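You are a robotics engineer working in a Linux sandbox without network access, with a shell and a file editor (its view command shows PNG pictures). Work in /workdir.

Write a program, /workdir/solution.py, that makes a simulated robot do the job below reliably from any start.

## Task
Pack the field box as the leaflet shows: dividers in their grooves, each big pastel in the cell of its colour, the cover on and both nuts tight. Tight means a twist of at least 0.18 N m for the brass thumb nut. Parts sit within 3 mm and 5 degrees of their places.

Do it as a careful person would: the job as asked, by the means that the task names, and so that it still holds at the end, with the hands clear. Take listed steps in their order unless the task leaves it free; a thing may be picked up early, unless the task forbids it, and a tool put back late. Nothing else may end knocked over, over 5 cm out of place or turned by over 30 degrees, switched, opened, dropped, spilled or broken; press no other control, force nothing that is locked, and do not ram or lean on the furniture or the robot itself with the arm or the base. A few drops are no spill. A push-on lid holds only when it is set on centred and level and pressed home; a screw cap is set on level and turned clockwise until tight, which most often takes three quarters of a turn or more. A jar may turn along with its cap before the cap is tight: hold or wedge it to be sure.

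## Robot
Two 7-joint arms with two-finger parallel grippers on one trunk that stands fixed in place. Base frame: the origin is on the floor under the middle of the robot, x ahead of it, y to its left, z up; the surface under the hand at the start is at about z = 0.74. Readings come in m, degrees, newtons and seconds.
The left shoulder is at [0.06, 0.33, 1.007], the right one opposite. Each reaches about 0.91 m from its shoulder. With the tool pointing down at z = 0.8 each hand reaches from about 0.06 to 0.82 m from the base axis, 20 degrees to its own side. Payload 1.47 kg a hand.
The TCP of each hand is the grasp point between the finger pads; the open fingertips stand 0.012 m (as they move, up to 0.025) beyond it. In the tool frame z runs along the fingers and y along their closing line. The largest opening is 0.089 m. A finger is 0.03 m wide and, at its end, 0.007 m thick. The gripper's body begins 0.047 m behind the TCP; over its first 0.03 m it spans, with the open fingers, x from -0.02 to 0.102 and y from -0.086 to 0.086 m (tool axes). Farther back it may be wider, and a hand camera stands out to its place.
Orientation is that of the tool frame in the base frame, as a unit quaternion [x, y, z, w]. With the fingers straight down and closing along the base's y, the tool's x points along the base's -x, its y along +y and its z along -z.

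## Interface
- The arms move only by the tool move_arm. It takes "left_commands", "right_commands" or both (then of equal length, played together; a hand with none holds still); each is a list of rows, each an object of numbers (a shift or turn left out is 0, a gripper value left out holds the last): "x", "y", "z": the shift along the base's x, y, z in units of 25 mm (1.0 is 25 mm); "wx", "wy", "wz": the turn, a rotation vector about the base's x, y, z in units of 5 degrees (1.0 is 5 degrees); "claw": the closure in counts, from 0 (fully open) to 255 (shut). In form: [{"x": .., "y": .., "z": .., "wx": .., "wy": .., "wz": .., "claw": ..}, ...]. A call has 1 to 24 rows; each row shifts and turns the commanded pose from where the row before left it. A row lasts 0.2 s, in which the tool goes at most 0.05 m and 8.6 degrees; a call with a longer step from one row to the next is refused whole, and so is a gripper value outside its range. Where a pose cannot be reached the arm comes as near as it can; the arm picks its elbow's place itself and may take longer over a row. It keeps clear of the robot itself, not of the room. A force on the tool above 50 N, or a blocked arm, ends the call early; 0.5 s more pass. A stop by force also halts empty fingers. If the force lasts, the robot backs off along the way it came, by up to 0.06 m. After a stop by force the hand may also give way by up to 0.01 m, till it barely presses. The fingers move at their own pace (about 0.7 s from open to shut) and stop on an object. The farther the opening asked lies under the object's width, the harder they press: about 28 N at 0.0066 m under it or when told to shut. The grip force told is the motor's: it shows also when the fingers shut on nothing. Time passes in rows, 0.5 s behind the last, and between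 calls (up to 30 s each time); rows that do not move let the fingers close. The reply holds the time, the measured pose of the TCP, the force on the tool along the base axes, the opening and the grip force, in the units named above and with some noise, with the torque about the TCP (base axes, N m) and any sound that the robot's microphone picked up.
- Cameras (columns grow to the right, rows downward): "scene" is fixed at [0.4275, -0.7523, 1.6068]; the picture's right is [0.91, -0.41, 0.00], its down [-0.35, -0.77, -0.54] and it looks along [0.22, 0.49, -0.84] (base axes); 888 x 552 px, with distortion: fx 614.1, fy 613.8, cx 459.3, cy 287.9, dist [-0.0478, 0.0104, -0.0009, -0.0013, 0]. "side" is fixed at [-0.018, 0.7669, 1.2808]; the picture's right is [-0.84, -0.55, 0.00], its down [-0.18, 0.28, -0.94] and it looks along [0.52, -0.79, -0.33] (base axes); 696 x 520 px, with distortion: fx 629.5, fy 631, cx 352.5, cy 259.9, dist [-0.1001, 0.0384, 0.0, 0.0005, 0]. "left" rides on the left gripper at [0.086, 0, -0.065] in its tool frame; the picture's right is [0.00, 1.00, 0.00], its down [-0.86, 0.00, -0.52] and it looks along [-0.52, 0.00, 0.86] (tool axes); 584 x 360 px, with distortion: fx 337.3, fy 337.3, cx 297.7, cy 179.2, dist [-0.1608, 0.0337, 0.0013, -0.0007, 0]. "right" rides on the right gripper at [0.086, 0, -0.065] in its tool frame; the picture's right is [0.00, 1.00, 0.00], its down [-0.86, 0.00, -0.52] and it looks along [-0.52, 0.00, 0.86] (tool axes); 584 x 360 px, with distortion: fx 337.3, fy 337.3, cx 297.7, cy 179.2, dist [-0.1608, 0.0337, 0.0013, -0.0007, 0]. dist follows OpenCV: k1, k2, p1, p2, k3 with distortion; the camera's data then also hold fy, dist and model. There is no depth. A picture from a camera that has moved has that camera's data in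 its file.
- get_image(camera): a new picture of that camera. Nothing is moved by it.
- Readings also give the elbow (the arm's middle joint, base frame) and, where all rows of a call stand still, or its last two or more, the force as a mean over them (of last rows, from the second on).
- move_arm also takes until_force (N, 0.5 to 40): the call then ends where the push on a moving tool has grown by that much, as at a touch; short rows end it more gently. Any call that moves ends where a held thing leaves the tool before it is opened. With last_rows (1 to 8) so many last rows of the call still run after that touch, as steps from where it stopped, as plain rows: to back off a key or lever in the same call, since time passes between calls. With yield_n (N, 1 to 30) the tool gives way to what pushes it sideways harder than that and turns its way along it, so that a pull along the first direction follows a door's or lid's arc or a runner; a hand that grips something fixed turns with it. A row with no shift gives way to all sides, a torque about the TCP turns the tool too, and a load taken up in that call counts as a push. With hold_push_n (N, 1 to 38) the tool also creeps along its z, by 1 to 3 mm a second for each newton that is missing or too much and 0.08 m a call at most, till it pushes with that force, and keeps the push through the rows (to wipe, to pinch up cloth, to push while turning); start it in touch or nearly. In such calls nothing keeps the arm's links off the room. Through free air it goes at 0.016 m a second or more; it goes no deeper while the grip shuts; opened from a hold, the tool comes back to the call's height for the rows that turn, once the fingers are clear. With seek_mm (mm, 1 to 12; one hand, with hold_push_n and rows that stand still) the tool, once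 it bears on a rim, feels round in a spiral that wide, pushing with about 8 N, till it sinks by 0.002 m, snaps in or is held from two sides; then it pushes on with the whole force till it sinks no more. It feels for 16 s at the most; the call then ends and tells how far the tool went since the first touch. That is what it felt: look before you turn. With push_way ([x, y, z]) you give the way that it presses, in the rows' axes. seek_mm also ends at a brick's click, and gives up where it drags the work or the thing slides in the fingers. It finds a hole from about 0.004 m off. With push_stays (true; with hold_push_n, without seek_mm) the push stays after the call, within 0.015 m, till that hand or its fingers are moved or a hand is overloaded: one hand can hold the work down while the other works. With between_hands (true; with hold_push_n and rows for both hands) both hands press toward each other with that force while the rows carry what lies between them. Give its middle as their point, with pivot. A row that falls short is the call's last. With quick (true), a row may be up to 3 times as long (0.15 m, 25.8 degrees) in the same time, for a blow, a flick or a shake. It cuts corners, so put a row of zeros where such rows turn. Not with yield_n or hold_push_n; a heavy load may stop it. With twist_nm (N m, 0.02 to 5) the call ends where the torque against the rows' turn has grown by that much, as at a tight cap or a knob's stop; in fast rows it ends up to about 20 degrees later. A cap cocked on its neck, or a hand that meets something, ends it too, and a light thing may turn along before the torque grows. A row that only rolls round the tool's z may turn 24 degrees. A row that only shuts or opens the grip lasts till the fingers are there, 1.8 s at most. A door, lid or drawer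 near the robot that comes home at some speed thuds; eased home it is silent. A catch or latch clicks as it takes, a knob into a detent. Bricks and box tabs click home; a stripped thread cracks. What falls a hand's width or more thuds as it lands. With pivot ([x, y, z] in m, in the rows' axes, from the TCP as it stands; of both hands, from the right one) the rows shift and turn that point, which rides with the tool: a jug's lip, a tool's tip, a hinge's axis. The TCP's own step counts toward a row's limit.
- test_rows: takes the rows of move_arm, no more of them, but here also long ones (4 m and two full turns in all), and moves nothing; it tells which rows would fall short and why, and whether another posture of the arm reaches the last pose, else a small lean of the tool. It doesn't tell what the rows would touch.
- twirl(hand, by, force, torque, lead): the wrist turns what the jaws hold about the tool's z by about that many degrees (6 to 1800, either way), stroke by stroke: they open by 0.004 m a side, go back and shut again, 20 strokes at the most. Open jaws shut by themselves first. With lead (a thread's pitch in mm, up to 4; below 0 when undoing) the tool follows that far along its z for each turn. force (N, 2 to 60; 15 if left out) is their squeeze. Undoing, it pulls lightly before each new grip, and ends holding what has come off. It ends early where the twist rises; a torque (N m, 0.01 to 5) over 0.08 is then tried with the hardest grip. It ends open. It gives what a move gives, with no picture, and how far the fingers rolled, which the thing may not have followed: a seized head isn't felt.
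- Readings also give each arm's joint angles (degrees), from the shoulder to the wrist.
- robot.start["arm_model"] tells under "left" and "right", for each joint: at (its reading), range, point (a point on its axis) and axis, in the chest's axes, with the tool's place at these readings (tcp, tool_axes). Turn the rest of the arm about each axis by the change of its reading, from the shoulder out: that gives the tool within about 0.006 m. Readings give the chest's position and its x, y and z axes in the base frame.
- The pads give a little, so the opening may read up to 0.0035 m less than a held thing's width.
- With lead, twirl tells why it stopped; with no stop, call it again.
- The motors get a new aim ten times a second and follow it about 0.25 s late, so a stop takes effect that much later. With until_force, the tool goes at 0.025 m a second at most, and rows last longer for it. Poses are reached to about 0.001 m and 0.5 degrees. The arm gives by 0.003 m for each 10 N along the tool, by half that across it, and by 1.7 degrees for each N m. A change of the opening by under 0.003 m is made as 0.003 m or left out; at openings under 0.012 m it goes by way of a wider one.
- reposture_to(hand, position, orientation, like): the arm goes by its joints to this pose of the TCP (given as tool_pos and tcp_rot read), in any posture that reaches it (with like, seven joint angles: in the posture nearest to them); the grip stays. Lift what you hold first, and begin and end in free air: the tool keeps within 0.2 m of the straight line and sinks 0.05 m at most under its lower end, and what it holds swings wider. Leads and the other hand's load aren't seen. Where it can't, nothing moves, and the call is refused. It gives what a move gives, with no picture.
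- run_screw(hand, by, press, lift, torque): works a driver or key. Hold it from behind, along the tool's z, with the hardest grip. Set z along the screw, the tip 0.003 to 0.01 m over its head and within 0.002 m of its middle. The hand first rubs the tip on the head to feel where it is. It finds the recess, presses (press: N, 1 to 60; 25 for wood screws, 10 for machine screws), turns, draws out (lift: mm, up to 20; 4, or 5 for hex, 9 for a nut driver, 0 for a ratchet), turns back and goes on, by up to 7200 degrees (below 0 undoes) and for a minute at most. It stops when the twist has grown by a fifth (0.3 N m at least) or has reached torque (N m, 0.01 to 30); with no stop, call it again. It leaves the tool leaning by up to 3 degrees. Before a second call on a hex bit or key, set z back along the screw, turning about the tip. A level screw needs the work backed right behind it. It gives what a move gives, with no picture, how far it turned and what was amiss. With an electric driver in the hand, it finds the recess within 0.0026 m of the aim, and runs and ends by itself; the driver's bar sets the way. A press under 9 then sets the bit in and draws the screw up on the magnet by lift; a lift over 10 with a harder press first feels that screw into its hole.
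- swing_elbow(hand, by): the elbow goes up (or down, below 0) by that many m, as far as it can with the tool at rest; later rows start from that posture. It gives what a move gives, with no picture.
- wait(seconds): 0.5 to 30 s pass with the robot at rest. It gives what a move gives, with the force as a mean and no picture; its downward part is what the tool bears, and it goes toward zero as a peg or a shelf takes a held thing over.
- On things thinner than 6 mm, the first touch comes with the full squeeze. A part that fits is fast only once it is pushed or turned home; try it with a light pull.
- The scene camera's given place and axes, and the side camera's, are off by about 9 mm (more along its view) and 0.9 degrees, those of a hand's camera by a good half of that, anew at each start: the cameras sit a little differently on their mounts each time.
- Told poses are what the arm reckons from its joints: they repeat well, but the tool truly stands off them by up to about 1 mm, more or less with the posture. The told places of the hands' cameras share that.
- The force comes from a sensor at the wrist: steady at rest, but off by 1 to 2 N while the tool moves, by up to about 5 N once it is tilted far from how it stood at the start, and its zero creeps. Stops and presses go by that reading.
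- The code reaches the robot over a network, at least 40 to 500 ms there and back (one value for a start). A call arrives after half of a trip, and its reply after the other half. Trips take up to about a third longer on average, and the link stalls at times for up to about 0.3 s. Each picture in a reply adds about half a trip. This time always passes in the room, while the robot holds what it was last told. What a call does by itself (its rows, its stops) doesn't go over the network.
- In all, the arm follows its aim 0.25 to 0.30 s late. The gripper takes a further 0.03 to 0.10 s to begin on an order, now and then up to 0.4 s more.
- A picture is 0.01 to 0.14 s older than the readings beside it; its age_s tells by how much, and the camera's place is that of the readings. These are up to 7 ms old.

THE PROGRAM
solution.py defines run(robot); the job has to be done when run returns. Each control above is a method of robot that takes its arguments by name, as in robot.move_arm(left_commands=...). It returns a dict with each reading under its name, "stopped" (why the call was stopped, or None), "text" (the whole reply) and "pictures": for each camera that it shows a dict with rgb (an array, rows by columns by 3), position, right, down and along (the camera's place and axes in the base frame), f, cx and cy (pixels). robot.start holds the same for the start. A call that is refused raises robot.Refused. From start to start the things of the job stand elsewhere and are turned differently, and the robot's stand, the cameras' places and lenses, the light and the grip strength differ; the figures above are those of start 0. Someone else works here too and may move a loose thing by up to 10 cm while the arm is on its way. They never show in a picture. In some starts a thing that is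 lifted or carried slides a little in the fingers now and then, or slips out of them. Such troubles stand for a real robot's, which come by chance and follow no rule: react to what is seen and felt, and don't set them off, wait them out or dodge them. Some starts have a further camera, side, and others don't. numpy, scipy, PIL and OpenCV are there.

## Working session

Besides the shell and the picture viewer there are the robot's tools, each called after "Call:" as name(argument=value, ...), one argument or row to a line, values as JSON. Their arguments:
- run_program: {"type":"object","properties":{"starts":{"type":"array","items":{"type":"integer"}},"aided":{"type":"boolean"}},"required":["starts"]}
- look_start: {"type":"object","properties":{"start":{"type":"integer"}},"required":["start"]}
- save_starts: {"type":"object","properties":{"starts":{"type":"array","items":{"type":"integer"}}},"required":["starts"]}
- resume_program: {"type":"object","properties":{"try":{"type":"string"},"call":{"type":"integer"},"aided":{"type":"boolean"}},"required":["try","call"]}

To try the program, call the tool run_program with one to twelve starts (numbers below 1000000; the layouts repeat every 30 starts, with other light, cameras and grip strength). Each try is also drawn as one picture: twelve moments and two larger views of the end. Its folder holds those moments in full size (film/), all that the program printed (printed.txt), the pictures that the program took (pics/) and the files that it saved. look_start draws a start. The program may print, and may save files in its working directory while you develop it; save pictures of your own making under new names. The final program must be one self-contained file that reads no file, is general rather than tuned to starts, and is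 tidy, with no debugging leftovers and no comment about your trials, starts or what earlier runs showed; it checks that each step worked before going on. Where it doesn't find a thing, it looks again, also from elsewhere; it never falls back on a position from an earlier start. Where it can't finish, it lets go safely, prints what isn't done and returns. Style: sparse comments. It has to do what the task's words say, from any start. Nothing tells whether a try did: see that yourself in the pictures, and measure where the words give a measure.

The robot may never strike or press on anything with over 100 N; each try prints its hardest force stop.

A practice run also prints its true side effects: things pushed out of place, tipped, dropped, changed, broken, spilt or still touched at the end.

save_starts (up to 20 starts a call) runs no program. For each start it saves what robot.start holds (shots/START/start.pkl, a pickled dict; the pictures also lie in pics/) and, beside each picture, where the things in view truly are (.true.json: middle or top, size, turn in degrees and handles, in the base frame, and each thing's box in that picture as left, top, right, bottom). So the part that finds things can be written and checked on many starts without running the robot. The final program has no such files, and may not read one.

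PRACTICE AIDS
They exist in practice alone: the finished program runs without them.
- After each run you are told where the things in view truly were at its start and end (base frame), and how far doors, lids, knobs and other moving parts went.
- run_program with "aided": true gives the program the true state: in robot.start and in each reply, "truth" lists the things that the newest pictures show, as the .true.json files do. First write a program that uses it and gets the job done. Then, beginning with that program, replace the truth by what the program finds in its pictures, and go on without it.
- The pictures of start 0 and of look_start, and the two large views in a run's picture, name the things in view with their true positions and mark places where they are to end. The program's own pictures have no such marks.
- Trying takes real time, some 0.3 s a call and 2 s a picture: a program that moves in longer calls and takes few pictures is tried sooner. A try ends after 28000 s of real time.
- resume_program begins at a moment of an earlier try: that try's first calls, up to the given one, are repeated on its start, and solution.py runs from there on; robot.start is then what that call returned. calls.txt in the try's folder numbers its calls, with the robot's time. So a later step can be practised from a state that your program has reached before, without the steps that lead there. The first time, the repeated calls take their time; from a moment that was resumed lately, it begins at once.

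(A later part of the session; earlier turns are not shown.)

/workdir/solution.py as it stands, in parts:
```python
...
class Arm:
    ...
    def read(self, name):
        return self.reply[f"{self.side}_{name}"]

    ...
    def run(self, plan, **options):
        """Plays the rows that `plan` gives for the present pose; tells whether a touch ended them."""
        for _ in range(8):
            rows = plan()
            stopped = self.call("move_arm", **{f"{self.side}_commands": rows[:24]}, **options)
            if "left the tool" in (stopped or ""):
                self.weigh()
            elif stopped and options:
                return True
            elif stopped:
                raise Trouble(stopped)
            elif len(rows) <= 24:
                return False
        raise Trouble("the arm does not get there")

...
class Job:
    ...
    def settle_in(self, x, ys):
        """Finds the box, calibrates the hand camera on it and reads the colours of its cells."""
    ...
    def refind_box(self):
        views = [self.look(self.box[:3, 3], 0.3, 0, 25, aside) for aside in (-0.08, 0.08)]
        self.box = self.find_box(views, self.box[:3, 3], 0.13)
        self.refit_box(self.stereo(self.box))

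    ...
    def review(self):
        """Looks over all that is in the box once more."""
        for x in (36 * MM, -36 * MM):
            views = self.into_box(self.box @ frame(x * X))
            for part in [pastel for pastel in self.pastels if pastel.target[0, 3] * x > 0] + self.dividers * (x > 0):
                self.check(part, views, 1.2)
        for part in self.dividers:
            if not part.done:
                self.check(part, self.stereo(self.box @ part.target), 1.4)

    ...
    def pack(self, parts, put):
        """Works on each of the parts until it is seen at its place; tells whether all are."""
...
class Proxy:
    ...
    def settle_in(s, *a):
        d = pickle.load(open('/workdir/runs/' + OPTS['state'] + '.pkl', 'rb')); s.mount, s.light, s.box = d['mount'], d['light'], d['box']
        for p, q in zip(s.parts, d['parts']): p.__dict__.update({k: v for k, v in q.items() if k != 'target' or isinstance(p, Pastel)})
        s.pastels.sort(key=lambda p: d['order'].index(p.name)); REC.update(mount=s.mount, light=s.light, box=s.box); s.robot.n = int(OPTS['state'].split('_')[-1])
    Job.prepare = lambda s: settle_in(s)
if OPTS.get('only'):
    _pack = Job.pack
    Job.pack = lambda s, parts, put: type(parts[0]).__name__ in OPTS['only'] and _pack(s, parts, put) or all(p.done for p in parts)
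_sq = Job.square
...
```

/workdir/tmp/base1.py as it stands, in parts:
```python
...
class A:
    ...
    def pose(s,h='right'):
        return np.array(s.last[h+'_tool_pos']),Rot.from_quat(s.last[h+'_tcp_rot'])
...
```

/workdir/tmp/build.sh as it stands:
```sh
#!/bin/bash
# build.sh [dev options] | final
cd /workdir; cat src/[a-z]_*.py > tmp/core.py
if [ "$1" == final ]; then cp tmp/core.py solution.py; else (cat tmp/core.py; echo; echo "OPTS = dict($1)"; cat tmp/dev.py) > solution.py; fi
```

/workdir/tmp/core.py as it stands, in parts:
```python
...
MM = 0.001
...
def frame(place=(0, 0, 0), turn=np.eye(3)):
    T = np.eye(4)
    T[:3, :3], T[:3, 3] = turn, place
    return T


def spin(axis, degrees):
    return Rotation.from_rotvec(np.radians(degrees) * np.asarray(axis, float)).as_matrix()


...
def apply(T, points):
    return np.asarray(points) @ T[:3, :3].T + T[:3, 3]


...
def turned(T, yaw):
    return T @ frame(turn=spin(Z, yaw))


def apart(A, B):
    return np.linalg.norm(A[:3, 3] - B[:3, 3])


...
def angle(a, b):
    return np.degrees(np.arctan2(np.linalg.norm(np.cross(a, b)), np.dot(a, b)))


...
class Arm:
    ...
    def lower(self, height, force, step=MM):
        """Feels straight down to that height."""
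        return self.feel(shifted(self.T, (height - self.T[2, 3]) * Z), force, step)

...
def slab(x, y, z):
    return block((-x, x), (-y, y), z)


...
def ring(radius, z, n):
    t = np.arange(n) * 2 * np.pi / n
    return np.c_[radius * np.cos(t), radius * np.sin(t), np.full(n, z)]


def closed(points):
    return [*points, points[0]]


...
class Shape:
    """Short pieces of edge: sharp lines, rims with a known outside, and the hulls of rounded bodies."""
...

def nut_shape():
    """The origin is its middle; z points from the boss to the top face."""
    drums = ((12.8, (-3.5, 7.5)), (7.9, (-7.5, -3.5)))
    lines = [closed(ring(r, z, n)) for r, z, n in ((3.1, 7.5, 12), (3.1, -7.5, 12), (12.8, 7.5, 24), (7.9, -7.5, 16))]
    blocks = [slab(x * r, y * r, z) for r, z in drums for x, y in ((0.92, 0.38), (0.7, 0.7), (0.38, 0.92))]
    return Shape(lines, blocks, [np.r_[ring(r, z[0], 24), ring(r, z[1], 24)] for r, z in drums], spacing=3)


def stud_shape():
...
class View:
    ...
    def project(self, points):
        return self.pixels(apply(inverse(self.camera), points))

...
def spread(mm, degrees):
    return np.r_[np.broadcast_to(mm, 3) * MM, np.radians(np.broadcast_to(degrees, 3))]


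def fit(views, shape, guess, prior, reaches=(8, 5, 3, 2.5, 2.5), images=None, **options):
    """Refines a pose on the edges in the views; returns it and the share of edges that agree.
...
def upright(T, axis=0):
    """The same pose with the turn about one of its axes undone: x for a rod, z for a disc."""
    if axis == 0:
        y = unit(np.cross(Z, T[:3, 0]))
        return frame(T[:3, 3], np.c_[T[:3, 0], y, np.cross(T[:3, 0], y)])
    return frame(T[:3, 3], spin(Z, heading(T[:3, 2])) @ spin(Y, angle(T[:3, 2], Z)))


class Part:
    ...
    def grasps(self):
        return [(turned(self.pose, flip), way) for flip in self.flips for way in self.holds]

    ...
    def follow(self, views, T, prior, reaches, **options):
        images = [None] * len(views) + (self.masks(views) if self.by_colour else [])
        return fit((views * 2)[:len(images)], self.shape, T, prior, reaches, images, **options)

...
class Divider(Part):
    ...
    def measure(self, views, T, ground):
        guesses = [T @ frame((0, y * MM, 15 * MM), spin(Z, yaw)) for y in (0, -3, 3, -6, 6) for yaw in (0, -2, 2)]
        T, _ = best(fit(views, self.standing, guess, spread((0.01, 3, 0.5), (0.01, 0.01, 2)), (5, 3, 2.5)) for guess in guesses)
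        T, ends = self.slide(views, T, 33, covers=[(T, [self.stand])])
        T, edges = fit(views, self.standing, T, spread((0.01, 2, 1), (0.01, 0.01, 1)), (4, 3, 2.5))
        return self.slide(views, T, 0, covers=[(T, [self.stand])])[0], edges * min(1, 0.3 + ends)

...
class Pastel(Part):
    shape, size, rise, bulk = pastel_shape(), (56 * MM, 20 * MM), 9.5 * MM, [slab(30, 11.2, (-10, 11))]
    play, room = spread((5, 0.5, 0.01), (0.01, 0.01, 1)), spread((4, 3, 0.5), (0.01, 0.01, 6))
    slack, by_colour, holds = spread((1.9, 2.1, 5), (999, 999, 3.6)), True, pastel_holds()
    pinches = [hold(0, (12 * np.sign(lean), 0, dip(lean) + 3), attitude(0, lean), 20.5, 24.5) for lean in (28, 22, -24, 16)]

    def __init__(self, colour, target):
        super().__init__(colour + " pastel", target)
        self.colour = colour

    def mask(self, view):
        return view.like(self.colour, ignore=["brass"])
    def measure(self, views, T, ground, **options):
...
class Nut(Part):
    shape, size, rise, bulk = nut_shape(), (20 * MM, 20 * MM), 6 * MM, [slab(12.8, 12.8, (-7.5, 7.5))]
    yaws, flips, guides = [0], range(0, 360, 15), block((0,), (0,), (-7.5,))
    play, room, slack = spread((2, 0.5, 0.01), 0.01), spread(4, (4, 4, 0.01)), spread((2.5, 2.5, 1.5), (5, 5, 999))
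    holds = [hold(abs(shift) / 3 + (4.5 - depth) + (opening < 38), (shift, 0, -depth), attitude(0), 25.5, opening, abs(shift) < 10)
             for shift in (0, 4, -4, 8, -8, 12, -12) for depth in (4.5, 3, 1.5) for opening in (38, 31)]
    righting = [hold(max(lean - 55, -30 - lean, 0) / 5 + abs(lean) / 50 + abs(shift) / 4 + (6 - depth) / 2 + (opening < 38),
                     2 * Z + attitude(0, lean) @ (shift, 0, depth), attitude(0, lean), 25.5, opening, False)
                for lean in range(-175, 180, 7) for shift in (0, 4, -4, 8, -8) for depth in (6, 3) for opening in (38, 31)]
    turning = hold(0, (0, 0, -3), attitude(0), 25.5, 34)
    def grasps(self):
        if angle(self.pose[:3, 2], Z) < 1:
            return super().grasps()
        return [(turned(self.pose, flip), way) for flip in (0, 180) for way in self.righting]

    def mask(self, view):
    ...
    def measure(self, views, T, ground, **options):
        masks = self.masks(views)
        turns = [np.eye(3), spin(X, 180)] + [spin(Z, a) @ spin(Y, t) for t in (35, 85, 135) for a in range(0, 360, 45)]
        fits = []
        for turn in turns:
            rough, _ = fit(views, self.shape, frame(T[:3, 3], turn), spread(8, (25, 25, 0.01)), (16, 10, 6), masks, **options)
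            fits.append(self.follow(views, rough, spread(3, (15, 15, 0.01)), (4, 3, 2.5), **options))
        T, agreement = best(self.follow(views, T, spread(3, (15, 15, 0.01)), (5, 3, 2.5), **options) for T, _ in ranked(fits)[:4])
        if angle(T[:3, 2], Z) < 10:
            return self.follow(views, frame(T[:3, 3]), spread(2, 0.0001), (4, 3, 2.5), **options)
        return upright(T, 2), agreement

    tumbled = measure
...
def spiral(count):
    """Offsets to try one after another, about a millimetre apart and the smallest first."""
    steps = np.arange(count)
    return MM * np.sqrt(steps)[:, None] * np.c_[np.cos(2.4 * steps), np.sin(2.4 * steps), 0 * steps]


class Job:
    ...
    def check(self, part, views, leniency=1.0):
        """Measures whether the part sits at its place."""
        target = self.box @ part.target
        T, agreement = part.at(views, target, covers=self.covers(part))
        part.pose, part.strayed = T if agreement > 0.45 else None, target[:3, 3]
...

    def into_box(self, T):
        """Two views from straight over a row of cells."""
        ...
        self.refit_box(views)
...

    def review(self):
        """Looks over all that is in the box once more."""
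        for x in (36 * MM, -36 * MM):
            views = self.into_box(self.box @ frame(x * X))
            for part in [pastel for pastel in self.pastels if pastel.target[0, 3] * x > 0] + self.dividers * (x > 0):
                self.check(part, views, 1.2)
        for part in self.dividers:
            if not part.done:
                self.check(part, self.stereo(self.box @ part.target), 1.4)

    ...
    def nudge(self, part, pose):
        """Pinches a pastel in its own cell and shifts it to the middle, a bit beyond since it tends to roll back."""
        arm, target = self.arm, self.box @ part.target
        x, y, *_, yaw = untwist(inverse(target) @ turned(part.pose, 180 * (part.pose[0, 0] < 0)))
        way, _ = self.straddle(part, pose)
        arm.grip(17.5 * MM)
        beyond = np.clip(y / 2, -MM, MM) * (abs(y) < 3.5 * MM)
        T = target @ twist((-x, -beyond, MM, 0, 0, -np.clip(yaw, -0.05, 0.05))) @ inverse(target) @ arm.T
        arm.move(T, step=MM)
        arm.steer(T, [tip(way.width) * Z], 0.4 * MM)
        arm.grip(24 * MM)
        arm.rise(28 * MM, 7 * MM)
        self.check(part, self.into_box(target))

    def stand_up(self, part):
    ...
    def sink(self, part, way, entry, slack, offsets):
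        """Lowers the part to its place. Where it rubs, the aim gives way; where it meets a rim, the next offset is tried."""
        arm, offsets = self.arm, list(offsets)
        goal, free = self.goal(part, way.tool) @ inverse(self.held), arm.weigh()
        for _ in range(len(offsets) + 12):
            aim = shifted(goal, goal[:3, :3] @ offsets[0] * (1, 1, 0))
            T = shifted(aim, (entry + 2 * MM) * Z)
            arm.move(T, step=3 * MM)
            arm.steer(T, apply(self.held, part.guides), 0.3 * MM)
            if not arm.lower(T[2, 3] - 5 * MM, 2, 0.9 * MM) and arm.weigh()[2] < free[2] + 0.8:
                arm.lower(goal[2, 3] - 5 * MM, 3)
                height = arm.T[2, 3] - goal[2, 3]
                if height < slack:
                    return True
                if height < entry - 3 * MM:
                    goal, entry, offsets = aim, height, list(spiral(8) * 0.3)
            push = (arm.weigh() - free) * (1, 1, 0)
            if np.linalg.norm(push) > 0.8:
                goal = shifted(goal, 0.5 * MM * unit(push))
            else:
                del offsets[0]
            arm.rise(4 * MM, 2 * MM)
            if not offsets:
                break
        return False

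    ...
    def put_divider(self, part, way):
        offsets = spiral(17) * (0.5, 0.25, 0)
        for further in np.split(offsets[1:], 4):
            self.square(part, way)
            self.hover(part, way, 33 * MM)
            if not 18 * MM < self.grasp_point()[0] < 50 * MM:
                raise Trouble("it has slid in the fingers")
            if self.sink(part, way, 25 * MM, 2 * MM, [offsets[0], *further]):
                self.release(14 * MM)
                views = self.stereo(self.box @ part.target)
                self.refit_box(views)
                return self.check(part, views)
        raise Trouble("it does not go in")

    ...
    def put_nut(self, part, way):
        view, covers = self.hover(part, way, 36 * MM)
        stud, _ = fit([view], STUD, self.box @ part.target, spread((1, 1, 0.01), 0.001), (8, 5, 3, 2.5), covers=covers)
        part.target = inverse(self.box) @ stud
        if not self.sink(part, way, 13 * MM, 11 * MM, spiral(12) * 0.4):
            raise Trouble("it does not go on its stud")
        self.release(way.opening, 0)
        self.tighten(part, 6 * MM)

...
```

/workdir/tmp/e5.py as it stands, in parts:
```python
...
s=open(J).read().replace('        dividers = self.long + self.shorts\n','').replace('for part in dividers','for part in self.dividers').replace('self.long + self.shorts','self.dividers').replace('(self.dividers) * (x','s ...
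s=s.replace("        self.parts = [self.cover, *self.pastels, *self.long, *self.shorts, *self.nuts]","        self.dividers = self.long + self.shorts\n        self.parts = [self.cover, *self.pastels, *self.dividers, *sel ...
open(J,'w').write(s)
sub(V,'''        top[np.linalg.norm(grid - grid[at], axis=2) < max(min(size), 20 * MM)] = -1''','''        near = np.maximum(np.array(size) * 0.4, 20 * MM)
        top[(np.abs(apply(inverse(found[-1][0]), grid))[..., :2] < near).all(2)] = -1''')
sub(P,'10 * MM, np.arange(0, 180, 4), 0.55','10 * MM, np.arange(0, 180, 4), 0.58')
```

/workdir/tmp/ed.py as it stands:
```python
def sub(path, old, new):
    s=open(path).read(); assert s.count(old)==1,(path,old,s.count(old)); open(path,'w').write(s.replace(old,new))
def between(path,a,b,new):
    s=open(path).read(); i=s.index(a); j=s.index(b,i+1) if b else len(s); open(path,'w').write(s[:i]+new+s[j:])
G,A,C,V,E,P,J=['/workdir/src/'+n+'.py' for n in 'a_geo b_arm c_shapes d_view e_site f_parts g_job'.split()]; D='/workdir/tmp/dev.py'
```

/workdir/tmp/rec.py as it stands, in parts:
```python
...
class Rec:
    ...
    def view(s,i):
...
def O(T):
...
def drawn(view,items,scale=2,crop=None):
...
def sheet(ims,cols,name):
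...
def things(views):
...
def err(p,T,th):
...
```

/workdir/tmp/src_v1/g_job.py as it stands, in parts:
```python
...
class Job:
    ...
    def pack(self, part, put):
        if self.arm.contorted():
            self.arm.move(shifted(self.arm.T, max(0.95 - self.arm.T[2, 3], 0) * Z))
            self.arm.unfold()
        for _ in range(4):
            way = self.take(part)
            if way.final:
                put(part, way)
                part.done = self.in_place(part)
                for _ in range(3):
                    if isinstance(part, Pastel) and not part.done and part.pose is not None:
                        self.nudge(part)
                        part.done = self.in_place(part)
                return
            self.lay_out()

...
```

```bash
cd /workdir && sed -n 60,245p src/d_view.py; awk '/== nut call 772/{f=1} f' runs/027_start14/log.txt | grep -v steered | cut -c1-170 | head -40
```

```text
    def shows(self, points, covers=(), margin=1.5 * MM):
        """Which points are in the picture, behind neither the fingers nor the covers (pose, blocks)."""
        ok = self.inside(self.project(points), 4)
        for T, blocks in [(self.tool, hand_blocks(self.width, margin)), *covers]:
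            ok &= ~hidden(apply(inverse(T), self.camera[:3, 3]), apply(inverse(T), points), blocks)
        return ok

    def covered(self, solids):
        """Where in the picture these blocks, each with its pose, would show."""
        mask = np.zeros(self.rgb.shape[:2], np.float32)
        for T, bounds in solids:
            cv2.fillConvexPoly(mask, cv2.convexHull(np.int32(self.project(apply(T, grid_on(bounds, (4, 4, 4)))))), 1)
        return mask

    def clear(self):
        """Where the picture shows the room and not the hand."""
        return np.pad(1 - self.covered((self.tool, bounds) for bounds in hand_blocks(self.width, 1.5 * MM))[1:-1, 1:-1], 1)

    def colours(self, points):
        return sample(self.image, self.project(points))[self.shows(points)]

    def tint(self):
        white, gain = self.light
        return gain * tint_of(cv2.GaussianBlur(self.rgb, (0, 0), 1.1) / white)

    def like(self, *stuffs, ignore=()):
        """For each pixel, from 0 to 1, how much nearer its tint is to these stuffs' than to any other's."""
        tint = self.tint()
        far = {name: np.hypot(tint[..., 0] - u, tint[..., 1] - v) for name, (u, v) in TINTS.items() if name not in ignore}
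        own = np.min([far.pop(stuff) for stuff in stuffs], 0)
        other = np.min(list(far.values()), 0)
        return np.clip((other / (own + other) - 0.25) * 2, 0, 1).astype(np.float32)

    def edges(self, shape, T, reach, covers=(), image=None, margin=1.5 * MM):
        """Seeks each visible piece of edge within `reach` pixels.

        Returns the pieces, how their pixel offsets change as they move, the offsets and their weights.
        With a one-channel image only steps that fall outwards across the outline count.
        """
        to_camera = inverse(self.camera) @ T
        points, halves, outward = shape.seen_from(inverse(to_camera)[:3, 3])
        ok = self.shows(apply(T, points), covers, margin)
        points, halves, outward = points[ok], halves[ok], outward[ok]
        if not len(points):
            return points, points, np.zeros(0), np.zeros(0)
        uv = self.pixels(apply(to_camera, points))
        slope = np.stack([self.pixels(apply(to_camera, points + 1e-5 * d)) - uv for d in np.eye(3)], 2) / 1e-5
        along = np.einsum("nij,nj->ni", slope, halves)
        normal = unit(along[:, ::-1] * (1, -1))
        normal[np.einsum("ni,nij,nj->n", normal, slope, outward) < 0] *= -1
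        steps = np.arange(-reach - 1, reach + 1.1, 0.5)
        grid = (uv[:, None, None] + steps[:, None, None] * normal[:, None, None]
                + np.linspace(-0.7, 0.7, 5)[:, None] * along[:, None, None])
        profile = sample(self.image if image is None else image, grid).mean(2)
        change = profile[:, :-2] - profile[:, 2:]
        if image is None:
            change = np.linalg.norm(change, axis=2)
            strength = change / (profile[:, 1:-1].mean(2) * 0.08 + 2)
        else:
            strength = change / 0.06
        left, mid, right = change[:, :-2], change[:, 1:-1], change[:, 2:]
        merit = ((mid > left) & (mid >= right)) * strength[:, 1:-1] * np.exp(-(steps[2:-2] / reach) ** 2)
        at = np.arange(len(uv)), merit.argmax(1)
        offset = steps[2:-2][at[1]] + 0.25 * (right[at] - left[at]) / np.maximum(2 * mid[at] - left[at] - right[at], 1e-6)
        weight = np.clip(strength[:, 1:-1][at] - 0.4, 0, 1) * (merit[at] > 0)
        length = np.minimum(np.linalg.norm(along, axis=1) / 2, 1)
        return points, np.einsum("ni,nij->nj", normal, slope), np.where(weight > 0, offset, 99), weight * length


def scan(views, images, centre, radius, size, yaws, count=1, border=8 * MM):
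    """The best level poses near the centre for an oblong that is bright in the images, with its contrast to its border."""
    extent = np.hypot(*size) / 2 + 1.5 * border
    pitch = max(1.5 * MM, (radius + extent) / 170)
    ticks = np.arange(-radius - extent, radius + extent, pitch)
    grid = centre + ticks[:, None, None] * X + ticks[:, None] * Y
    plan = valid = 0
    for view, image in zip(views, images):
        uv = view.project(grid)
        clear = sample(view.clear(), uv)
        plan, valid = plan + sample(image, uv) * clear, valid + clear
    plan, valid = plan / np.maximum(valid, 1), np.minimum(valid, 1)
    reach = int(extent / pitch)
    u, v = np.mgrid[-reach:reach + 1, -reach:reach + 1] * pitch
    scores = []
    for yaw in np.radians(yaws):
        out = np.maximum(np.abs(u * np.cos(yaw) + v * np.sin(yaw)) - size[0] / 2,
                         np.abs(v * np.cos(yaw) - u * np.sin(yaw)) - size[1] / 2)
        means = []
        for part in (out <= 0, (out > 2 * MM) & (out < 2 * MM + border)):
            kernel = (part / part.sum()).astype(np.float32)
            total, seen = (cv2.filter2D(p, -1, kernel, borderType=cv2.BORDER_CONSTANT) for p in (plan, valid))
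            means.append((total / np.maximum(seen, 0.05), seen))
        (inner, seen), (outer, _) = means
        scores.append((inner - outer) * np.clip(seen * 2.5 - 1.25, 0, 1))
    top, turn = np.max(scores, 0), np.argmax(scores, 0)
    top[np.linalg.norm(grid - centre, axis=2) > radius] = -1
    found = []
    for _ in range(count):
        at = np.unravel_index(top.argmax(), top.shape)
        found.append((frame(grid[at], spin(Z, yaws[turn[at]])), float(top[at])))
        near = np.maximum(np.array(size) * 0.4, 20 * MM)
        top[(np.abs(apply(inverse(found[-1][0]), grid))[..., :2] < near).all(2)] = -1
    return found


def motion_rows(points, slopes):
    return np.c_[slopes, np.cross(points, slopes)]


def solve(rows, offsets, weights, drift, spread, scale):
    """A robust step that closes the offsets, held back by a prior of the given spread."""
    step = np.zeros(len(spread))
    for _ in range(4):
        w = weights / (1 + ((offsets - rows @ step) / scale) ** 2) ** 2 / scale ** 2
        step = np.linalg.solve(rows.T * w @ rows + np.diag(spread ** -2.0), rows.T * w @ offsets - drift / spread ** 2)
    return step


def spread(mm, degrees):
    return np.r_[np.broadcast_to(mm, 3) * MM, np.radians(np.broadcast_to(degrees, 3))]


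def fit(views, shape, guess, prior, reaches=(8, 5, 3, 2.5, 2.5), images=None, **options):
    """Refines a pose on the edges in the views; returns it and the share of edges that agree.

    With masks as images the outline may be wider or narrower all round.
    """
    T, images = guess, images or [None] * len(views)
    for reach in reaches:
        found = [view.edges(shape, T, reach, image=image, **options) for view, image in zip(views, images)]
        points, slopes, offsets, weights = map(np.concatenate, zip(*found))
        if len(points) < 8:
            return T, 0.0
        masked = np.repeat([image is not None for image in images], [len(f[0]) for f in found])
        rows = np.c_[motion_rows(points, slopes), masked]
        step = solve(rows, offsets, weights, np.r_[untwist(inverse(guess) @ T), 0], np.r_[prior, 1], reach * 0.35)
        T = T @ twist(step[:6])
    return T, float(np.mean(np.exp(-(offsets - rows @ step) ** 2 / 2) * (weights > 0)))


def ranked(fits):
    return sorted(fits, key=lambda f: -f[1])


def best(fits):
    return ranked(fits)[0]


def mount_rows(view, T, points, slopes):
    to_camera = inverse(view.camera) @ T
    return -motion_rows(apply(to_camera, points), slopes @ to_camera[:3, :3].T)


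def mount_from_fingers(views):
    """A first estimate of how the camera sits on the hand, from where the open fingers show."""
    brightest = np.max([v.image.mean(2) for v in views], 0)
    dark = cv2.GaussianBlur((brightest < 0.5 * np.median(brightest)).astype(np.float32), (0, 0), 1.5)
    view = copy.copy(views[0])
    for reach in (60, 40, 25, 12, 6, 4):
        points, slopes, offsets, weights = view.edges(FINGERS, view.tool, reach, image=dark, margin=-2 * MM)
        rows = mount_rows(view, view.tool, points, slopes)
        drift = untwist(inverse(MOUNT) @ view.mount)
        view.mount = view.mount @ twist(solve(rows, offsets, weights, drift, spread(10, 0.05), reach * 0.5))
    return view.mount


def calibrate(views, T):
    """Fits the camera's mount and the box together, on views from all round and on the open fingers."""
    guess, mount = T, views[0].mount
    prior = np.r_[spread(30, (0.01, 0.01, 10)), spread(15, 2)]
    fingers = copy.copy(views[0])
    fingers.image = np.median([v.image for v in views], 0).astype(np.float32)
    for reach in (10, 8, 6, 4, 3, 2.5, 2.5):
        points, slopes, offset, weight = fingers.edges(FINGERS, fingers.tool, reach, margin=-2 * MM)
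        found = [(np.c_[np.zeros((len(points), 6)), mount_rows(fingers, fingers.tool, points, slopes)], offset, 4 * weight)]
        for view in views:
            points, slopes, offset, weight = view.edges(BOX, T, reach, margin=reach * MM)
            found.append((np.c_[motion_rows(points, slopes), mount_rows(view, T, points, slopes)], offset, weight))
        rows, offsets, weights = map(np.concatenate, zip(*found))
        drift = np.r_[untwist(inverse(guess) @ T), untwist(inverse(MOUNT) @ mount)]
        step = solve(rows, offsets, weights, drift, prior, reach * 0.35)
        T, mount = T @ twist(step[:6]), mount @ twist(step[6:])
        for view in (*views, fingers):
            view.mount = mount
    return mount, T, float(np.mean(np.abs(offsets) < 1.5))
== nut call 772 t=1237 real=1701
  located nut (504.1 -279.9 750.7 y179.7 p-50.8 t50.8)  ERR(0.1 0.1 -1.3 y32.7 tilt51)
  chose 5.24 [491.7 -279.8 769.6|-0.1 -8.8 -0.3] rel [6.8 0.0 21.6|0.0 42.0 0.0] (0.025500000000000002, 0.038, False, 0.0) [ 11   0   4 141  -7  26  22]
    782 r grip 0.0 -> 24.0 F [0.5, 0.0, -0.2] z 770.0
  ** forced drop of nut row 1 of 4
  !! move: it slipped out of the fingers
== nut call 787 t=1259 real=1722
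   sight nut strayed 3 views to 160 r 0.17 (465.1 -307.0 742.9 y0.0 p-0.0 t0.0)  ERR(0.1 -0.0 -4.1 y20.0 tilt180) cpu 3
   sight nut strayed 2 views to 162 r 0.03 (465.1 -307.1 743.1 y-0.0 p-0.0 t0.0)  ERR(0.1 -0.1 -3.9 y20.0 tilt180) cpu 1
  located nut (465.1 -307.1 743.1 y-0.0 p-0.0 t0.0)  ERR(0.1 -0.1 -3.9 y20.0 tilt180)
  chose 3.00 [465.1 -307.1 766.7|-0.0 0.0 -0.0] rel [0.0 0.0 23.6|0.0 0.0 0.0] (0.025500000000000002, 0.038, True, 0.0) [ 10  -7   4 150  -5  25  18]
    803 r grip 0.0 -> 24.0 F [0.7, 0.1, -0.1] z 766.2
   held [-0.2 0.0 -0.0|0.0 0.0 -0.0] 0.71  ERR(0.1 -0.0 -4.4 y21.1 tilt179)
   stud [-0.1 -0.2 0.0|0.0 0.0 0.0] 0.85
    822 r feel [731.7 -98.9 828.9|0.1 0.2 -0.1] e [-0.1 -0.4 13.1] [0.  0.1 0. ] F [0.5, -0.4, -0.9] w 24.0 TOUCH 
    823 r grip 38.0 -> 38.4 F [0.4, -0.2, -0.2] z 830.4
  nut on  OFF(0.1 1.2 39.0 y-21) ERR(0.2 -0.8 -31.2 y20.9 tilt179)
== nut call 825 t=1312 real=1788
   sight nut strayed 2 views to 166 r 0.03 (696.0 -329.7 755.0 y0.0 p-0.0 t0.0)  ERR(-0.0 0.3 -3.0 y-17.0 tilt180) cpu 1
  located nut (696.0 -329.7 755.0 y0.0 p-0.0 t0.0)  ERR(-0.0 0.3 -3.0 y-17.0 tilt180)
  !! choose: the fingers have no room round it
== nut call 830 t=1320 real=1797
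   sight nut strayed 2 views to 168 r 0.03 (696.0 -329.6 755.2 y0.0 p-0.0 t0.0)  ERR(0.0 0.4 -2.8 y-17.0 tilt180) cpu 1
  located nut (696.0 -329.6 755.2 y0.0 p-0.0 t0.0)  ERR(0.0 0.4 -2.8 y-17.0 tilt180)
  !! choose: the fingers have no room round it
== nut call 835 t=1327 real=1804
   sight nut strayed 2 views to 170 r 0.03 (695.9 -329.5 754.9 y0.0 p-0.0 t0.0)  ERR(-0.1 0.5 -3.1 y-17.0 tilt180) cpu 1
  located nut (695.9 -329.5 754.9 y0.0 p-0.0 t0.0)  ERR(-0.1 0.5 -3.1 y-17.0 tilt180)
  !! choose: the fingers have no room round it
== nut call 840 t=1334 real=1812
   sight nut strayed 2 views to 172 r 0.03 (695.9 -329.4 754.7 y0.0 p-0.0 t0.0)  ERR(-0.1 0.6 -3.3 y-17.0 tilt180) cpu 1
  located nut (695.9 -329.4 754.7 y0.0 p-0.0 t0.0)  ERR(-0.1 0.6 -3.3 y-17.0 tilt180)
  !! choose: the fingers have no room round it
== nut call 845 t=1340 real=1819
   sight nut strayed 2 views to 174 r 0.03 (695.9 -329.3 754.9 y0.0 p-0.0 t0.0)  ERR(-0.1 0.7 -3.1 y-17.0 tilt180) cpu 1
  located nut (695.9 -329.3 754.9 y0.0 p-0.0 t0.0)  ERR(-0.1 0.7 -3.1 y-17.0 tilt180)
  !! choose: the fingers have no room round it
== nut call 850 t=1347 real=1826
   sight nut strayed 2 views to 176 r 0.03 (696.0 -329.6 754.9 y0.0 p-0.0 t0.0)  ERR(-0.0 0.4 -3.1 y-17.0 tilt180) cpu 1
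  located nut (696.0 -329.6 754.9 y0.0 p-0.0 t0.0)  ERR(-0.0 0.4 -3.1 y-17.0 tilt180)
```

```bash
cd /workdir/tmp && cat > w2.py <<'E'
from rec import *
ims=[]
for run in ('027_start14','027_start12','027_start11'):
    R=Rec(run); seen=[]
    for e in R.events:
        if e['kind']=='located' and e['name']=='nut':
            if any(apart(e['T'],s)<.005 for s in seen): continue
            seen.append(e['T'])
            vs=[R.view(e['view']-1),R.view(e['view'])]
            n=Nut('nut',None); d,t=err(n,e['T'],things(vs))
            if 10<t['tilt']<170: continue
            out=[]
            for turn in (np.eye(3),spin(X,180)):
                T,a=n.follow(vs,frame(t['centre'],turn),spread(3,0.0001),(5,4,3,2.5))
                out.append('%.2f dz%.1f'%(a,(T[2,3]-t['centre'][2])*1e3))
            print(run,t['tilt'],out)
            c=vs[0].project(e['T'][None,:3,3])[0].astype(int)
            cr=(c[0]-35,c[1]-35,c[0]+35,c[1]+35)
            ims+= [drawn(vs[0],[],4,cr),drawn(vs[0],[(n.shape,frame(t['centre'],spin(X,t['tilt'])),(0,255,0))],4,cr)]
sheet(ims[:12],6,'a.png')
E
python w2.py; sed -n 1,70p ../src/c_shapes.py
```

```text
027_start14 0 ['0.90 dz0.6', '0.38 dz4.7']
027_start14 180 ['0.66 dz-3.4', '0.64 dz0.2']
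027_start14 180 ['0.79 dz-3.9', '0.74 dz0.0']
027_start12 0 ['0.93 dz0.2', '0.41 dz4.3']
027_start12 0 ['0.92 dz0.1', '0.43 dz4.1']
027_start11 0 ['0.92 dz0.0', '0.43 dz4.0']
027_start11 0 ['0.93 dz-0.3', '0.43 dz3.7']
027_start11 0 ['0.93 dz0.1', '0.42 dz4.0']
027_start11 0 ['0.91 dz0.1', '0.35 dz3.0']


# ---------------------------------------------------------------- shapes (sizes in mm)

def block(x, y, z):
    return np.array([x, y, z], float).T * MM


def slab(x, y, z):
    return block((-x, x), (-y, y), z)


def grid_on(bounds, counts):
    return bounds[0] + np.array(list(np.ndindex(*counts))) / (np.array(counts) - 1) * (bounds[1] - bounds[0])


def ring(radius, z, n):
    t = np.arange(n) * 2 * np.pi / n
    return np.c_[radius * np.cos(t), radius * np.sin(t), np.full(n, z)]


def closed(points):
    return [*points, points[0]]


def oblong(x, y, z):
    return closed([(x, y, z), (-x, y, z), (-x, -y, z), (x, -y, z)])


def twice(lines):
    return [np.array(line) * (s, s, 1) for line in lines for s in (1, -1)]


def hidden(eye, points, blocks):
    """Which points have one of the blocks between themselves and the eye."""
    if not len(blocks):
        return np.zeros(len(points), bool)
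    t = (np.asarray(blocks)[:, :, None] - points) / (unit(eye - points) + 1e-9)
    enter, leave = t.min(1).max(2), t.max(1).min(2)
    return ((leave - np.maximum(enter, 0) > 0.3 * MM) & (enter < np.linalg.norm(eye - points, axis=1))).any(0)


class Shape:
    """Short pieces of edge: sharp lines, rims with a known outside, and the hulls of rounded bodies."""

    def __init__(self, lines=(), blocks=(), rounds=(), rims=(), spacing=4.0):
        self.blocks = [b + np.array([[0.05], [-0.05]]) * MM for b in blocks]
        none = np.zeros(3)
        edges = [(a, b, none, none) for line in lines for a, b in zip(line, line[1:])]
        edges += [(a, b, outside, none) for a, b, outside in rims]
        for points in rounds:
            hull = ConvexHull(points)
            for i, j in np.ndindex(len(hull.simplices), 3):
                k = hull.neighbors[i, j]
                one, other = hull.equations[[i, k], :3]
                if i < k and one @ other < 0.9999:
                    edges.append((*points[np.delete(hull.simplices[i], j)], one, other))
        pieces = []
        for a, b, one, other in np.array(edges, float):
            n = max(1, round(np.linalg.norm(b - a) / spacing))
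            pieces += [((a + (b - a) * (i + 0.5) / n) * MM, (b - a) / n / 2 * MM, one, other) for i in range(n)]
        self.points, self.halves, self.one, self.other = np.array(pieces).transpose(1, 0, 2)

    def seen_from(self, eye):
        """The middles and half lengths of the visible pieces, and which way is out on an outline."""
        one, other = (np.sum((eye - self.points) * n, 1) for n in (self.one, self.other))
        keep = np.flatnonzero(one * other <= 0)
        keep = keep[~hidden(eye, self.points[keep], self.blocks)]
        return self.points[keep], self.halves[keep], (self.one + self.other)[keep]
```

View /workdir/tmp/a.png

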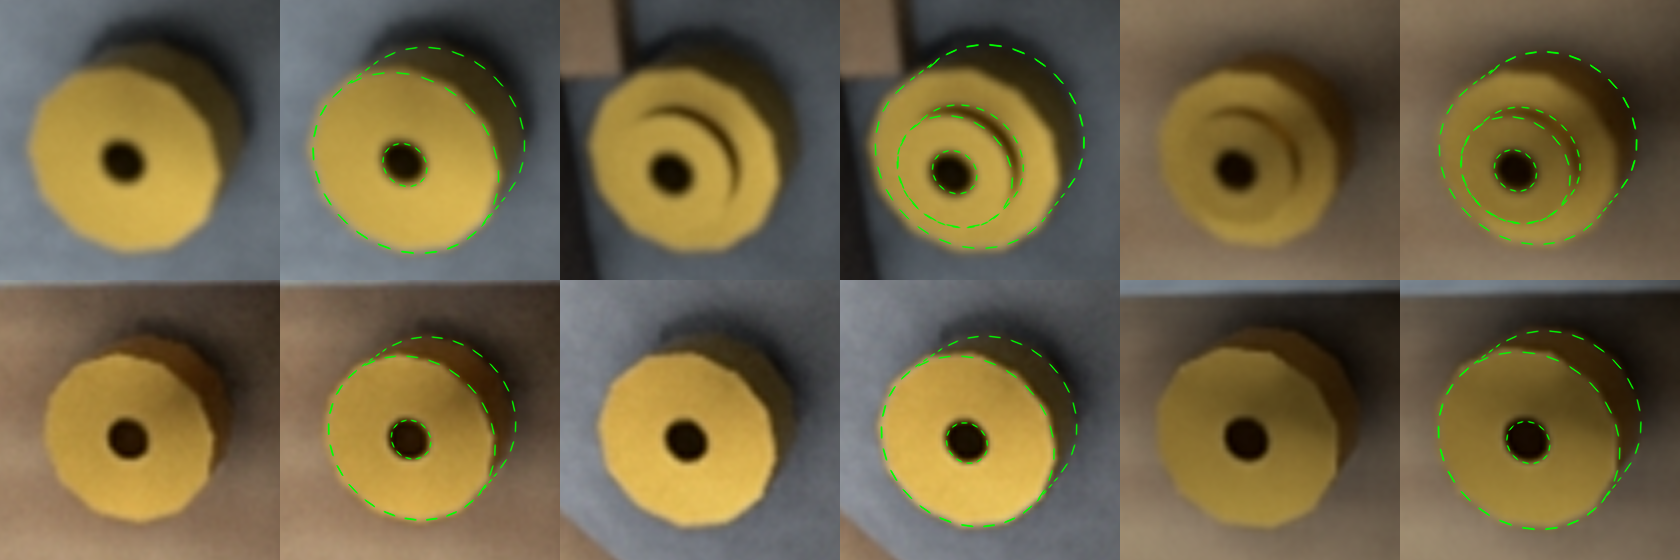

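```bash
cd /workdir/tmp && cat > w3.py <<'E'
import re,glob,numpy as np
rows=[]
for f in sorted(glob.glob('/workdir/runs/027_*/log.txt')+glob.glob('/workdir/runs/026_*/log.txt')):
    rr=[]
    for l in open(f):
        m=re.match(r'  in place (\w+) pastel (\w+) \[(\S+) (\S+) (\S+)\|\S+ \S+ (\S+)\] (\S+)  OFF\((\S+) (\S+) (\S+) y(\S+)\) ERR\((\S+) (\S+) .*tilt(\d+)',l)
        if m:
            g=m.groups(); rr.append([g[0] in('green','teal','blue','purple'),g[1]=='True']+[float(x) for x in g[2:]])
    rr=np.array(rr,float); rows+=list(rr)
    for far in (1,0):
        r=rr[rr[:,0]==far]; d=r[:,2:4]-r[:,7:9]
        print(f[-20:-8],far,len(r),'meas-true',d.mean(0).round(2),d.std(0).round(2),'ERR',r[:,11:13].mean(0).round(2),r[:,11:13].std(0).round(2),'yaw',(r[:,5]-r[:,10]).mean().round(2),(r[:,5]-r[:,10]).std().round(2))
r=np.array(rows)
for far in (1,0):
    q=r[r[:,0]==far]
    for k in (0,1): print(far,'xy'[k],np.polyfit(q[:,7+k],q[:,2+k],1).round(2))
q=r[r[:,1]==1]; h=np.hypot(q[:,7],q[:,8]); print(len(q),np.sort(h)[-12:].round(1))
E
python w3.py
```

```text
s/026_start5 1 20 meas-true [-0.41  0.08] [0.41 0.5 ] ERR [-0.62  1.23] [0.45 0.46] yaw 0.42 0.37
s/026_start5 0 18 meas-true [-0.4   0.99] [0.71 0.34] ERR [-0.4   1.01] [0.72 0.33] yaw 0.63 0.41
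/027_start11 1 9 meas-true [-0.32 -0.26] [0.49 0.53] ERR [-0.21 -0.03] [0.44 0.41] yaw -0.12 0.72
/027_start11 0 9 meas-true [-0.5  -0.21] [0.87 0.37] ERR [-0.49 -0.21] [0.83 0.37] yaw -0.49 0.5
/027_start12 1 11 meas-true [-0.18 -0.34] [0.53 0.49] ERR [-0.28 -0.45] [0.48 0.36] yaw -0.2 0.29
/027_start12 0 10 meas-true [-0.49 -0.3 ] [0.45 0.38] ERR [-0.5  -0.31] [0.45 0.37] yaw 0.41 1.08
/027_start13 1 11 meas-true [0.01 0.11] [0.52 0.43] ERR [-0.13 -0.35] [0.5  0.24] yaw 0.13 0.48
/027_start13 0 10 meas-true [-0.64 -0.18] [0.42 0.49] ERR [-0.64 -0.17] [0.4 0.5] yaw -0.1 0.5
/027_start14 1 10 meas-true [-0.05 -0.26] [0.34 0.6 ] ERR [-0.02 -0.14] [0.36 0.41] yaw -0.16 0.48
/027_start14 0 12 meas-true [ 0.37 -0.1 ] [0.65 0.48] ERR [ 0.37 -0.09] [0.62 0.48] yaw 0.2 0.27
1 x [ 0.79 -0.14]
1 y [ 0.85 -0.08]
0 x [ 0.74 -0.23]
0 y [0.91 0.16]
90 [1.9 2.  2.  2.2 2.2 2.2 2.2 2.2 2.2 2.2 2.4 2.8]
```

```bash
cd /workdir/tmp && cat > e9.py <<'E'
from ed import *
sub(C,'''    lines = [closed(ring(r, z, n)) for r, z, n in ((3.1, 7.5, 12), (3.1, -7.5, 12), (12.8, 7.5, 24), (7.9, -7.5, 16))]
    blocks = [slab(x * r, y * r, z) for r, z in drums for x, y in ((0.92, 0.38), (0.7, 0.7), (0.38, 0.92))]
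    return Shape(lines, blocks, [np.r_[ring(r, z[0], 24), ring(r, z[1], 24)] for r, z in drums], spacing=3)
''','''    lines = [closed(ring(r, z, n)) for r, z, n in ((3.1, 7.5, 12), (3.1, -7.5, 12), (12.8, 7.5, 24), (7.9, -7.5, 16))]
    blocks = [slab(x * r, y * r, z) for r, z in drums for x, y in ((0.92, 0.38), (0.7, 0.7), (0.38, 0.92))]
    hulls = [np.r_[ring(r, z[0], 24), ring(r, z[1], 24)] for r, z in drums]
    return Shape(lines, blocks, hulls, spacing=3), Shape(lines[:2], blocks)
''')
sub(C,'''def nut_shape():
    """The origin is its middle; z points from the boss to the top face."""''','''def nut_shapes():
    """The whole nut and its hole alone. The origin is its middle; z points from the boss to the top face."""''')
sub(P,'''    shape, size, rise, bulk = nut_shape(), (20''','''    (shape, hole), size, rise, bulk = nut_shapes(), (20''')
sub(P,'''        if angle(self.pose[:3, 2], Z) < 1:
            return super().grasps()
        return [(turned(self.pose, flip), way) for flip in (0, 180) for way in self.righting]
''','''        """One that lies upside down is treated as tipped a little, to whichever side suits."""
        tilt = angle(self.pose[:3, 2], Z)
        if tilt < 1:
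            return super().grasps()
        poses = [frame(self.pose[:3, 3], spin(Z, yaw) @ spin(Y, 176)) for yaw in range(0, 360, 30)] if tilt > 179 else [self.pose]
        return [(turned(T, flip), way) for T in poses for flip in (0, 180) for way in self.righting]
''')
sub(P,'''        if angle(T[:3, 2], Z) < 10:
            return self.follow(views, frame(T[:3, 3]), spread(2, 0.0001), (4, 3, 2.5), **options)
        return upright(T, 2), agreement
''','''        if 10 < angle(T[:3, 2], Z) < 170:
            return upright(T, 2), agreement
        face = apply(T, 7.5 * MM * Z if T[2, 2] > 0 else -3.5 * MM * Z)
        level = [self.follow(views, frame(face - rise * MM * Z, turn), spread(2, 0.0001), (4, 3, 2.5), **options)
                 for rise, turn in zip((7.5, 3.5), turns)]
        return max(level, key=lambda found: found[1] * fit(views, self.hole, found[0], spread(0.01, 0.01), (3,), **options)[1])
''')
sub(P,'''spread((1.9, 2.1, 5), (999, 999, 3.6))''','''spread((1.4, 1.5, 4), (999, 999, 3))''')
sub(P,'''        self.colour = colour
''','''        self.colour, self.nudges = colour, 0
''')
sub(J,'''        self.check(part, self.into_box(target))
''','''        self.check(part, self.into_box(target), min(1 + 0.1 * part.nudges, 1.3))
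        part.nudges += 1
''')
sub(J,'self.check(part, views, 1.2)','self.check(part, views, 1.4)')
sub(J,'''self.sink(part, way, 25 * MM, 2 * MM, [offsets[0], *further]):
''','''self.sink(part, way, 25 * MM, 8 * MM, [offsets[0], *further]):
                self.arm.lower(self.arm.T[2, 3] - 9 * MM, 8)
''')
sub(J,'range(len(offsets) + 12)','range(len(offsets) + 8)')
sub(J,'spiral(12) * 0.4','spiral(9) * 0.5')
E
python e9.py; cat > w4.py <<'E'
from rec import *
import glob
for run in ('027_start14','027_start12','027_start11','027_start13','020_start3','020_start4'):
    try: R=Rec(run)
    except Exception as x: print(run,x); continue
    seen=[]
    for e in R.events:
        if e['kind']=='located' and e['name']=='nut':
            if any(apart(e['T'],s)<.005 for s in seen): continue
            seen.append(e['T'])
            vs=[R.view(e['view']-1),R.view(e['view'])]
            n=Nut('nut',None); d,t=err(n,e['T'],things(vs))
            T,a=n.measure(vs,frame(e['T'][:3,3]+(.002,-.001,0)),None)
            hs=['%.2f'%fit(vs,n.hole,n.follow(vs,frame(t['centre'],turn),spread(3,0.0001),(5,4,3,2.5))[0],spread(.01,.01),(3,))[1] for turn in (np.eye(3),spin(X,180))]
            print(run,t['tilt'],O(T),'%.2f'%a,((T[:3,3]-t['centre'])*1e3).round(1),hs)
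E
python w4.py
```

```text
027_start14 0 (603.6 -358.1 758.6 y0.0 p-0.0 t0.0) 0.90 [ 0.6 -0.1  0.6] ['0.96', '0.13']
027_start14 180 (695.7 -329.6 758.3 y0.0 p-0.0 t180.0) 0.64 [-0.3  0.4  0.3] ['0.15', '0.95']
027_start14 51 (504.1 -279.9 750.6 y179.7 p-50.7 t50.7) 0.82 [ 0.1  0.1 -1.4] ['0.28', '0.32']
027_start14 180 (465.1 -307.1 747.0 y-0.0 p0.0 t180.0) 0.75 [ 0.1 -0.1  0. ] ['0.18', '0.97']
027_start12 46 (452.6 -317.5 750.4 y-176.8 p-45.2 t45.2) 0.86 [-0.4 -0.5 -0.6] ['0.34', '0.39']
027_start12 0 (441.1 -307.6 747.3 y0.0 p-0.0 t0.0) 0.93 [0.1 0.4 0.3] ['0.99', '0.20']
027_start12 0 (496.1 -80.8 758.2 y0.0 p-0.0 t0.0) 0.92 [0.1 0.2 0.2] ['0.97', '0.22']
027_start11 0 (494.4 -230.8 747.0 y-0.0 p-0.0 t0.0) 0.92 [0.4 0.2 0. ] ['0.99', '0.17']
027_start11 0 (732.3 -300.0 803.7 y-0.0 p-0.0 t0.0) 0.93 [ 0.3  0.  -0.3] ['0.98', '0.28']
027_start11 0 (488.4 -339.9 747.1 y0.0 p-0.0 t0.0) 0.93 [0.4 0.1 0.1] ['0.99', '0.16']
027_start11 90 (561.9 -255.2 762.0 y7.7 p-89.6 t90.4) 0.87 [-0.1 -0.2 -1. ] ['0.41', '0.22']
027_start11 0 (543.7 -270.3 758.1 y0.0 p0.0 t0.0) 0.91 [ 0.7 -0.3  0.1] ['0.97', '0.22']
027_start13 0 (550.3 -350.2 758.5 y-0.0 p-0.0 t0.0) 0.94 [ 0.3 -0.2  0.5] ['0.99', '0.99']
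027_start13 0 (730.9 -298.5 803.8 y-0.0 p-0.0 t0.0) 0.92 [-0.1 -0.5 -0.2] ['0.98', '0.18']
027_start13 0 (460.1 -189.2 747.1 y0.0 p-0.0 t0.0) 0.92 [ 0.1 -0.2  0.1] ['0.99', '0.99']
020_start3 25 (501.2 -351.5 749.5 y-170.9 p-25.2 t25.2) 0.91 [-0.8  0.5 -0.5] ['0.19', '0.25']
020_start3 0 (540.9 -365.0 758.3 y-0.0 p-0.0 t0.0) 0.93 [-0.1 -0.   0.3] ['0.97', '0.46']
020_start3 41 (501.9 -295.3 749.8 y176.1 p-40.7 t40.7) 0.90 [-0.1  0.7 -1.2] ['0.45', '0.46']
020_start3 0 (540.9 -289.0 758.0 y0.0 p-0.0 t0.0) 0.91 [-0.1 -0.  -0. ] ['0.98', '0.18']
```

```bash
cd /workdir && bash tmp/build.sh "limit=3600, state='027_start14/state_787'" && python -c "import ast;ast.parse(open('solution.py').read())"; sed -n 785,789p runs/027_start14/calls.txt
```

```text
785 1256.6 s move_arm
786 1257.9 s move_arm
787 1259.0 s move_arm
788 1260.9 s move_arm
789 1261.0 s get_image
```

Call:
resume_program(
  try="027_start14",
  call=787,
  aided=true,
)

```text
start 14: the program ran to its end; ended at 1277 s after 16 calls; force stops 0; side effects: none; picture: runs/028_start14/film.png
truly, at the start (base frame, m): long divider middle [0.598, -0.2, 0.763], turned -90.0 degrees; short divider middle [0.613, 0.06, 0.763], turned -90.0 degrees; short divider middle [0.555, 0.06, 0.763], turned -90.0 degrees; short divider middle [0.568, -0.46, 0.763], turned -90.0 degrees; big yellow pastel middle [0.501, -0.515, 0.758], turned -10.0 degrees; big orange pastel middle [0.616, -0.467, 0.761], turned -178.0 degrees; big red pastel middle [0.668, -0.37, 0.761], turned 0.0 degrees; big brown pastel middle [0.768, -0.427, 0.761], turned 0.0 degrees; big green pastel middle [0.656, -0.595, 0.75], turned -8.0 degrees; big teal pastel middle [0.768, -0.37, 0.761], turned 0.0 degrees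; big blue pastel middle [0.741, -0.6, 0.75], turned 10.0 degrees; big purple pastel middle [0.668, -0.427, 0.761], turned 0.0 degrees; field box cover middle [0.741, 0.055, 0.767], turned -90.0 degrees; brass thumb nut middle [0.603, -0.358, 0.758], turned 171.0 degrees; brass thumb nut middle [0.504, -0.28, 0.752], turned -36.0 degrees; packing board middle [0.673, -0.2, 0.749], turned -90.0 degrees
truly, at the end (base frame, m): long divider middle [0.731, -0.199, 0.771], turned 90.0 degrees; short divider middle [0.73, -0.155, 0.771], turned 180.0 degrees; short divider middle [0.73, -0.243, 0.771], turned 180.0 degrees; short divider middle [0.73, -0.199, 0.771], turned -180.0 degrees; big yellow pastel middle [0.697, -0.133, 0.769], turned 1.0 degrees; big orange pastel middle [0.695, -0.177, 0.769], turned 180.0 degrees; big red pastel middle [0.694, -0.221, 0.769], turned 179.0 degrees; big brown pastel middle [0.694, -0.266, 0.77], turned 1.0 degrees; big green pastel middle [0.767, -0.133, 0.769], turned -1.0 degrees; big teal pastel middle [0.766, -0.179, 0.769], turned 0.0 degrees; big blue pastel middle [0.768, -0.221, 0.769], turned 179.0 degrees; big purple pastel middle [0.766, -0.263, 0.769], turned 2.0 degrees; field box cover middle [0.73, -0.199, 0.801], turned -90.0 degrees; brass thumb nut middle [0.696, -0.33, 0.758], turned -73.0 degrees; brass thumb nut middle [0.465, -0.307, 0.747], turned -20.0 degrees; walnut field box middle [0.731, -0.199, 0.777], turned -90.0 degrees
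Not done: nut, nut
```

```bash
cd /workdir; cat runs/028_start14/log.txt | cut -c1-200
```

```text
  !! refit_box: the box is not where it was
  !! refit_box: the box is not where it was
  !! refit_box: the box is not where it was
  !! refit_box: the box is not where it was
END t=1277 cpu=1 ['nut', 'nut']
```

```bash
cd /workdir/tmp && cat > e10.py <<'E'
from ed import *
sub(J,'''                    return True
        return False

    def work''','''                    return True
        return all(self.pack(*stage) for stage in stages)

    def work''')
sub(J,'for _ in range(4):\n            if not all(self.pack','for _ in range(3):\n            if not all(self.pack')
sub(J,'''        """Looks over all that is in the box once more."""
''','''        """Looks over all that is in the box once more."""
        if self.box_lost:
            self.refind_box()
''')
sub(D,'''    Job.prepare = lambda s: settle_in(s)
''','''    Job.prepare = lambda s: settle_in(s)
    _fill = Job.fill
    Job.fill = lambda s: s.cover.done or _fill(s)
''')
E
python e10.py; cd ..; bash tmp/build.sh "limit=2000, state='027_start14/state_787'" && python -c "import ast;ast.parse(open('solution.py').read())"
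```

```text
(no output)
```

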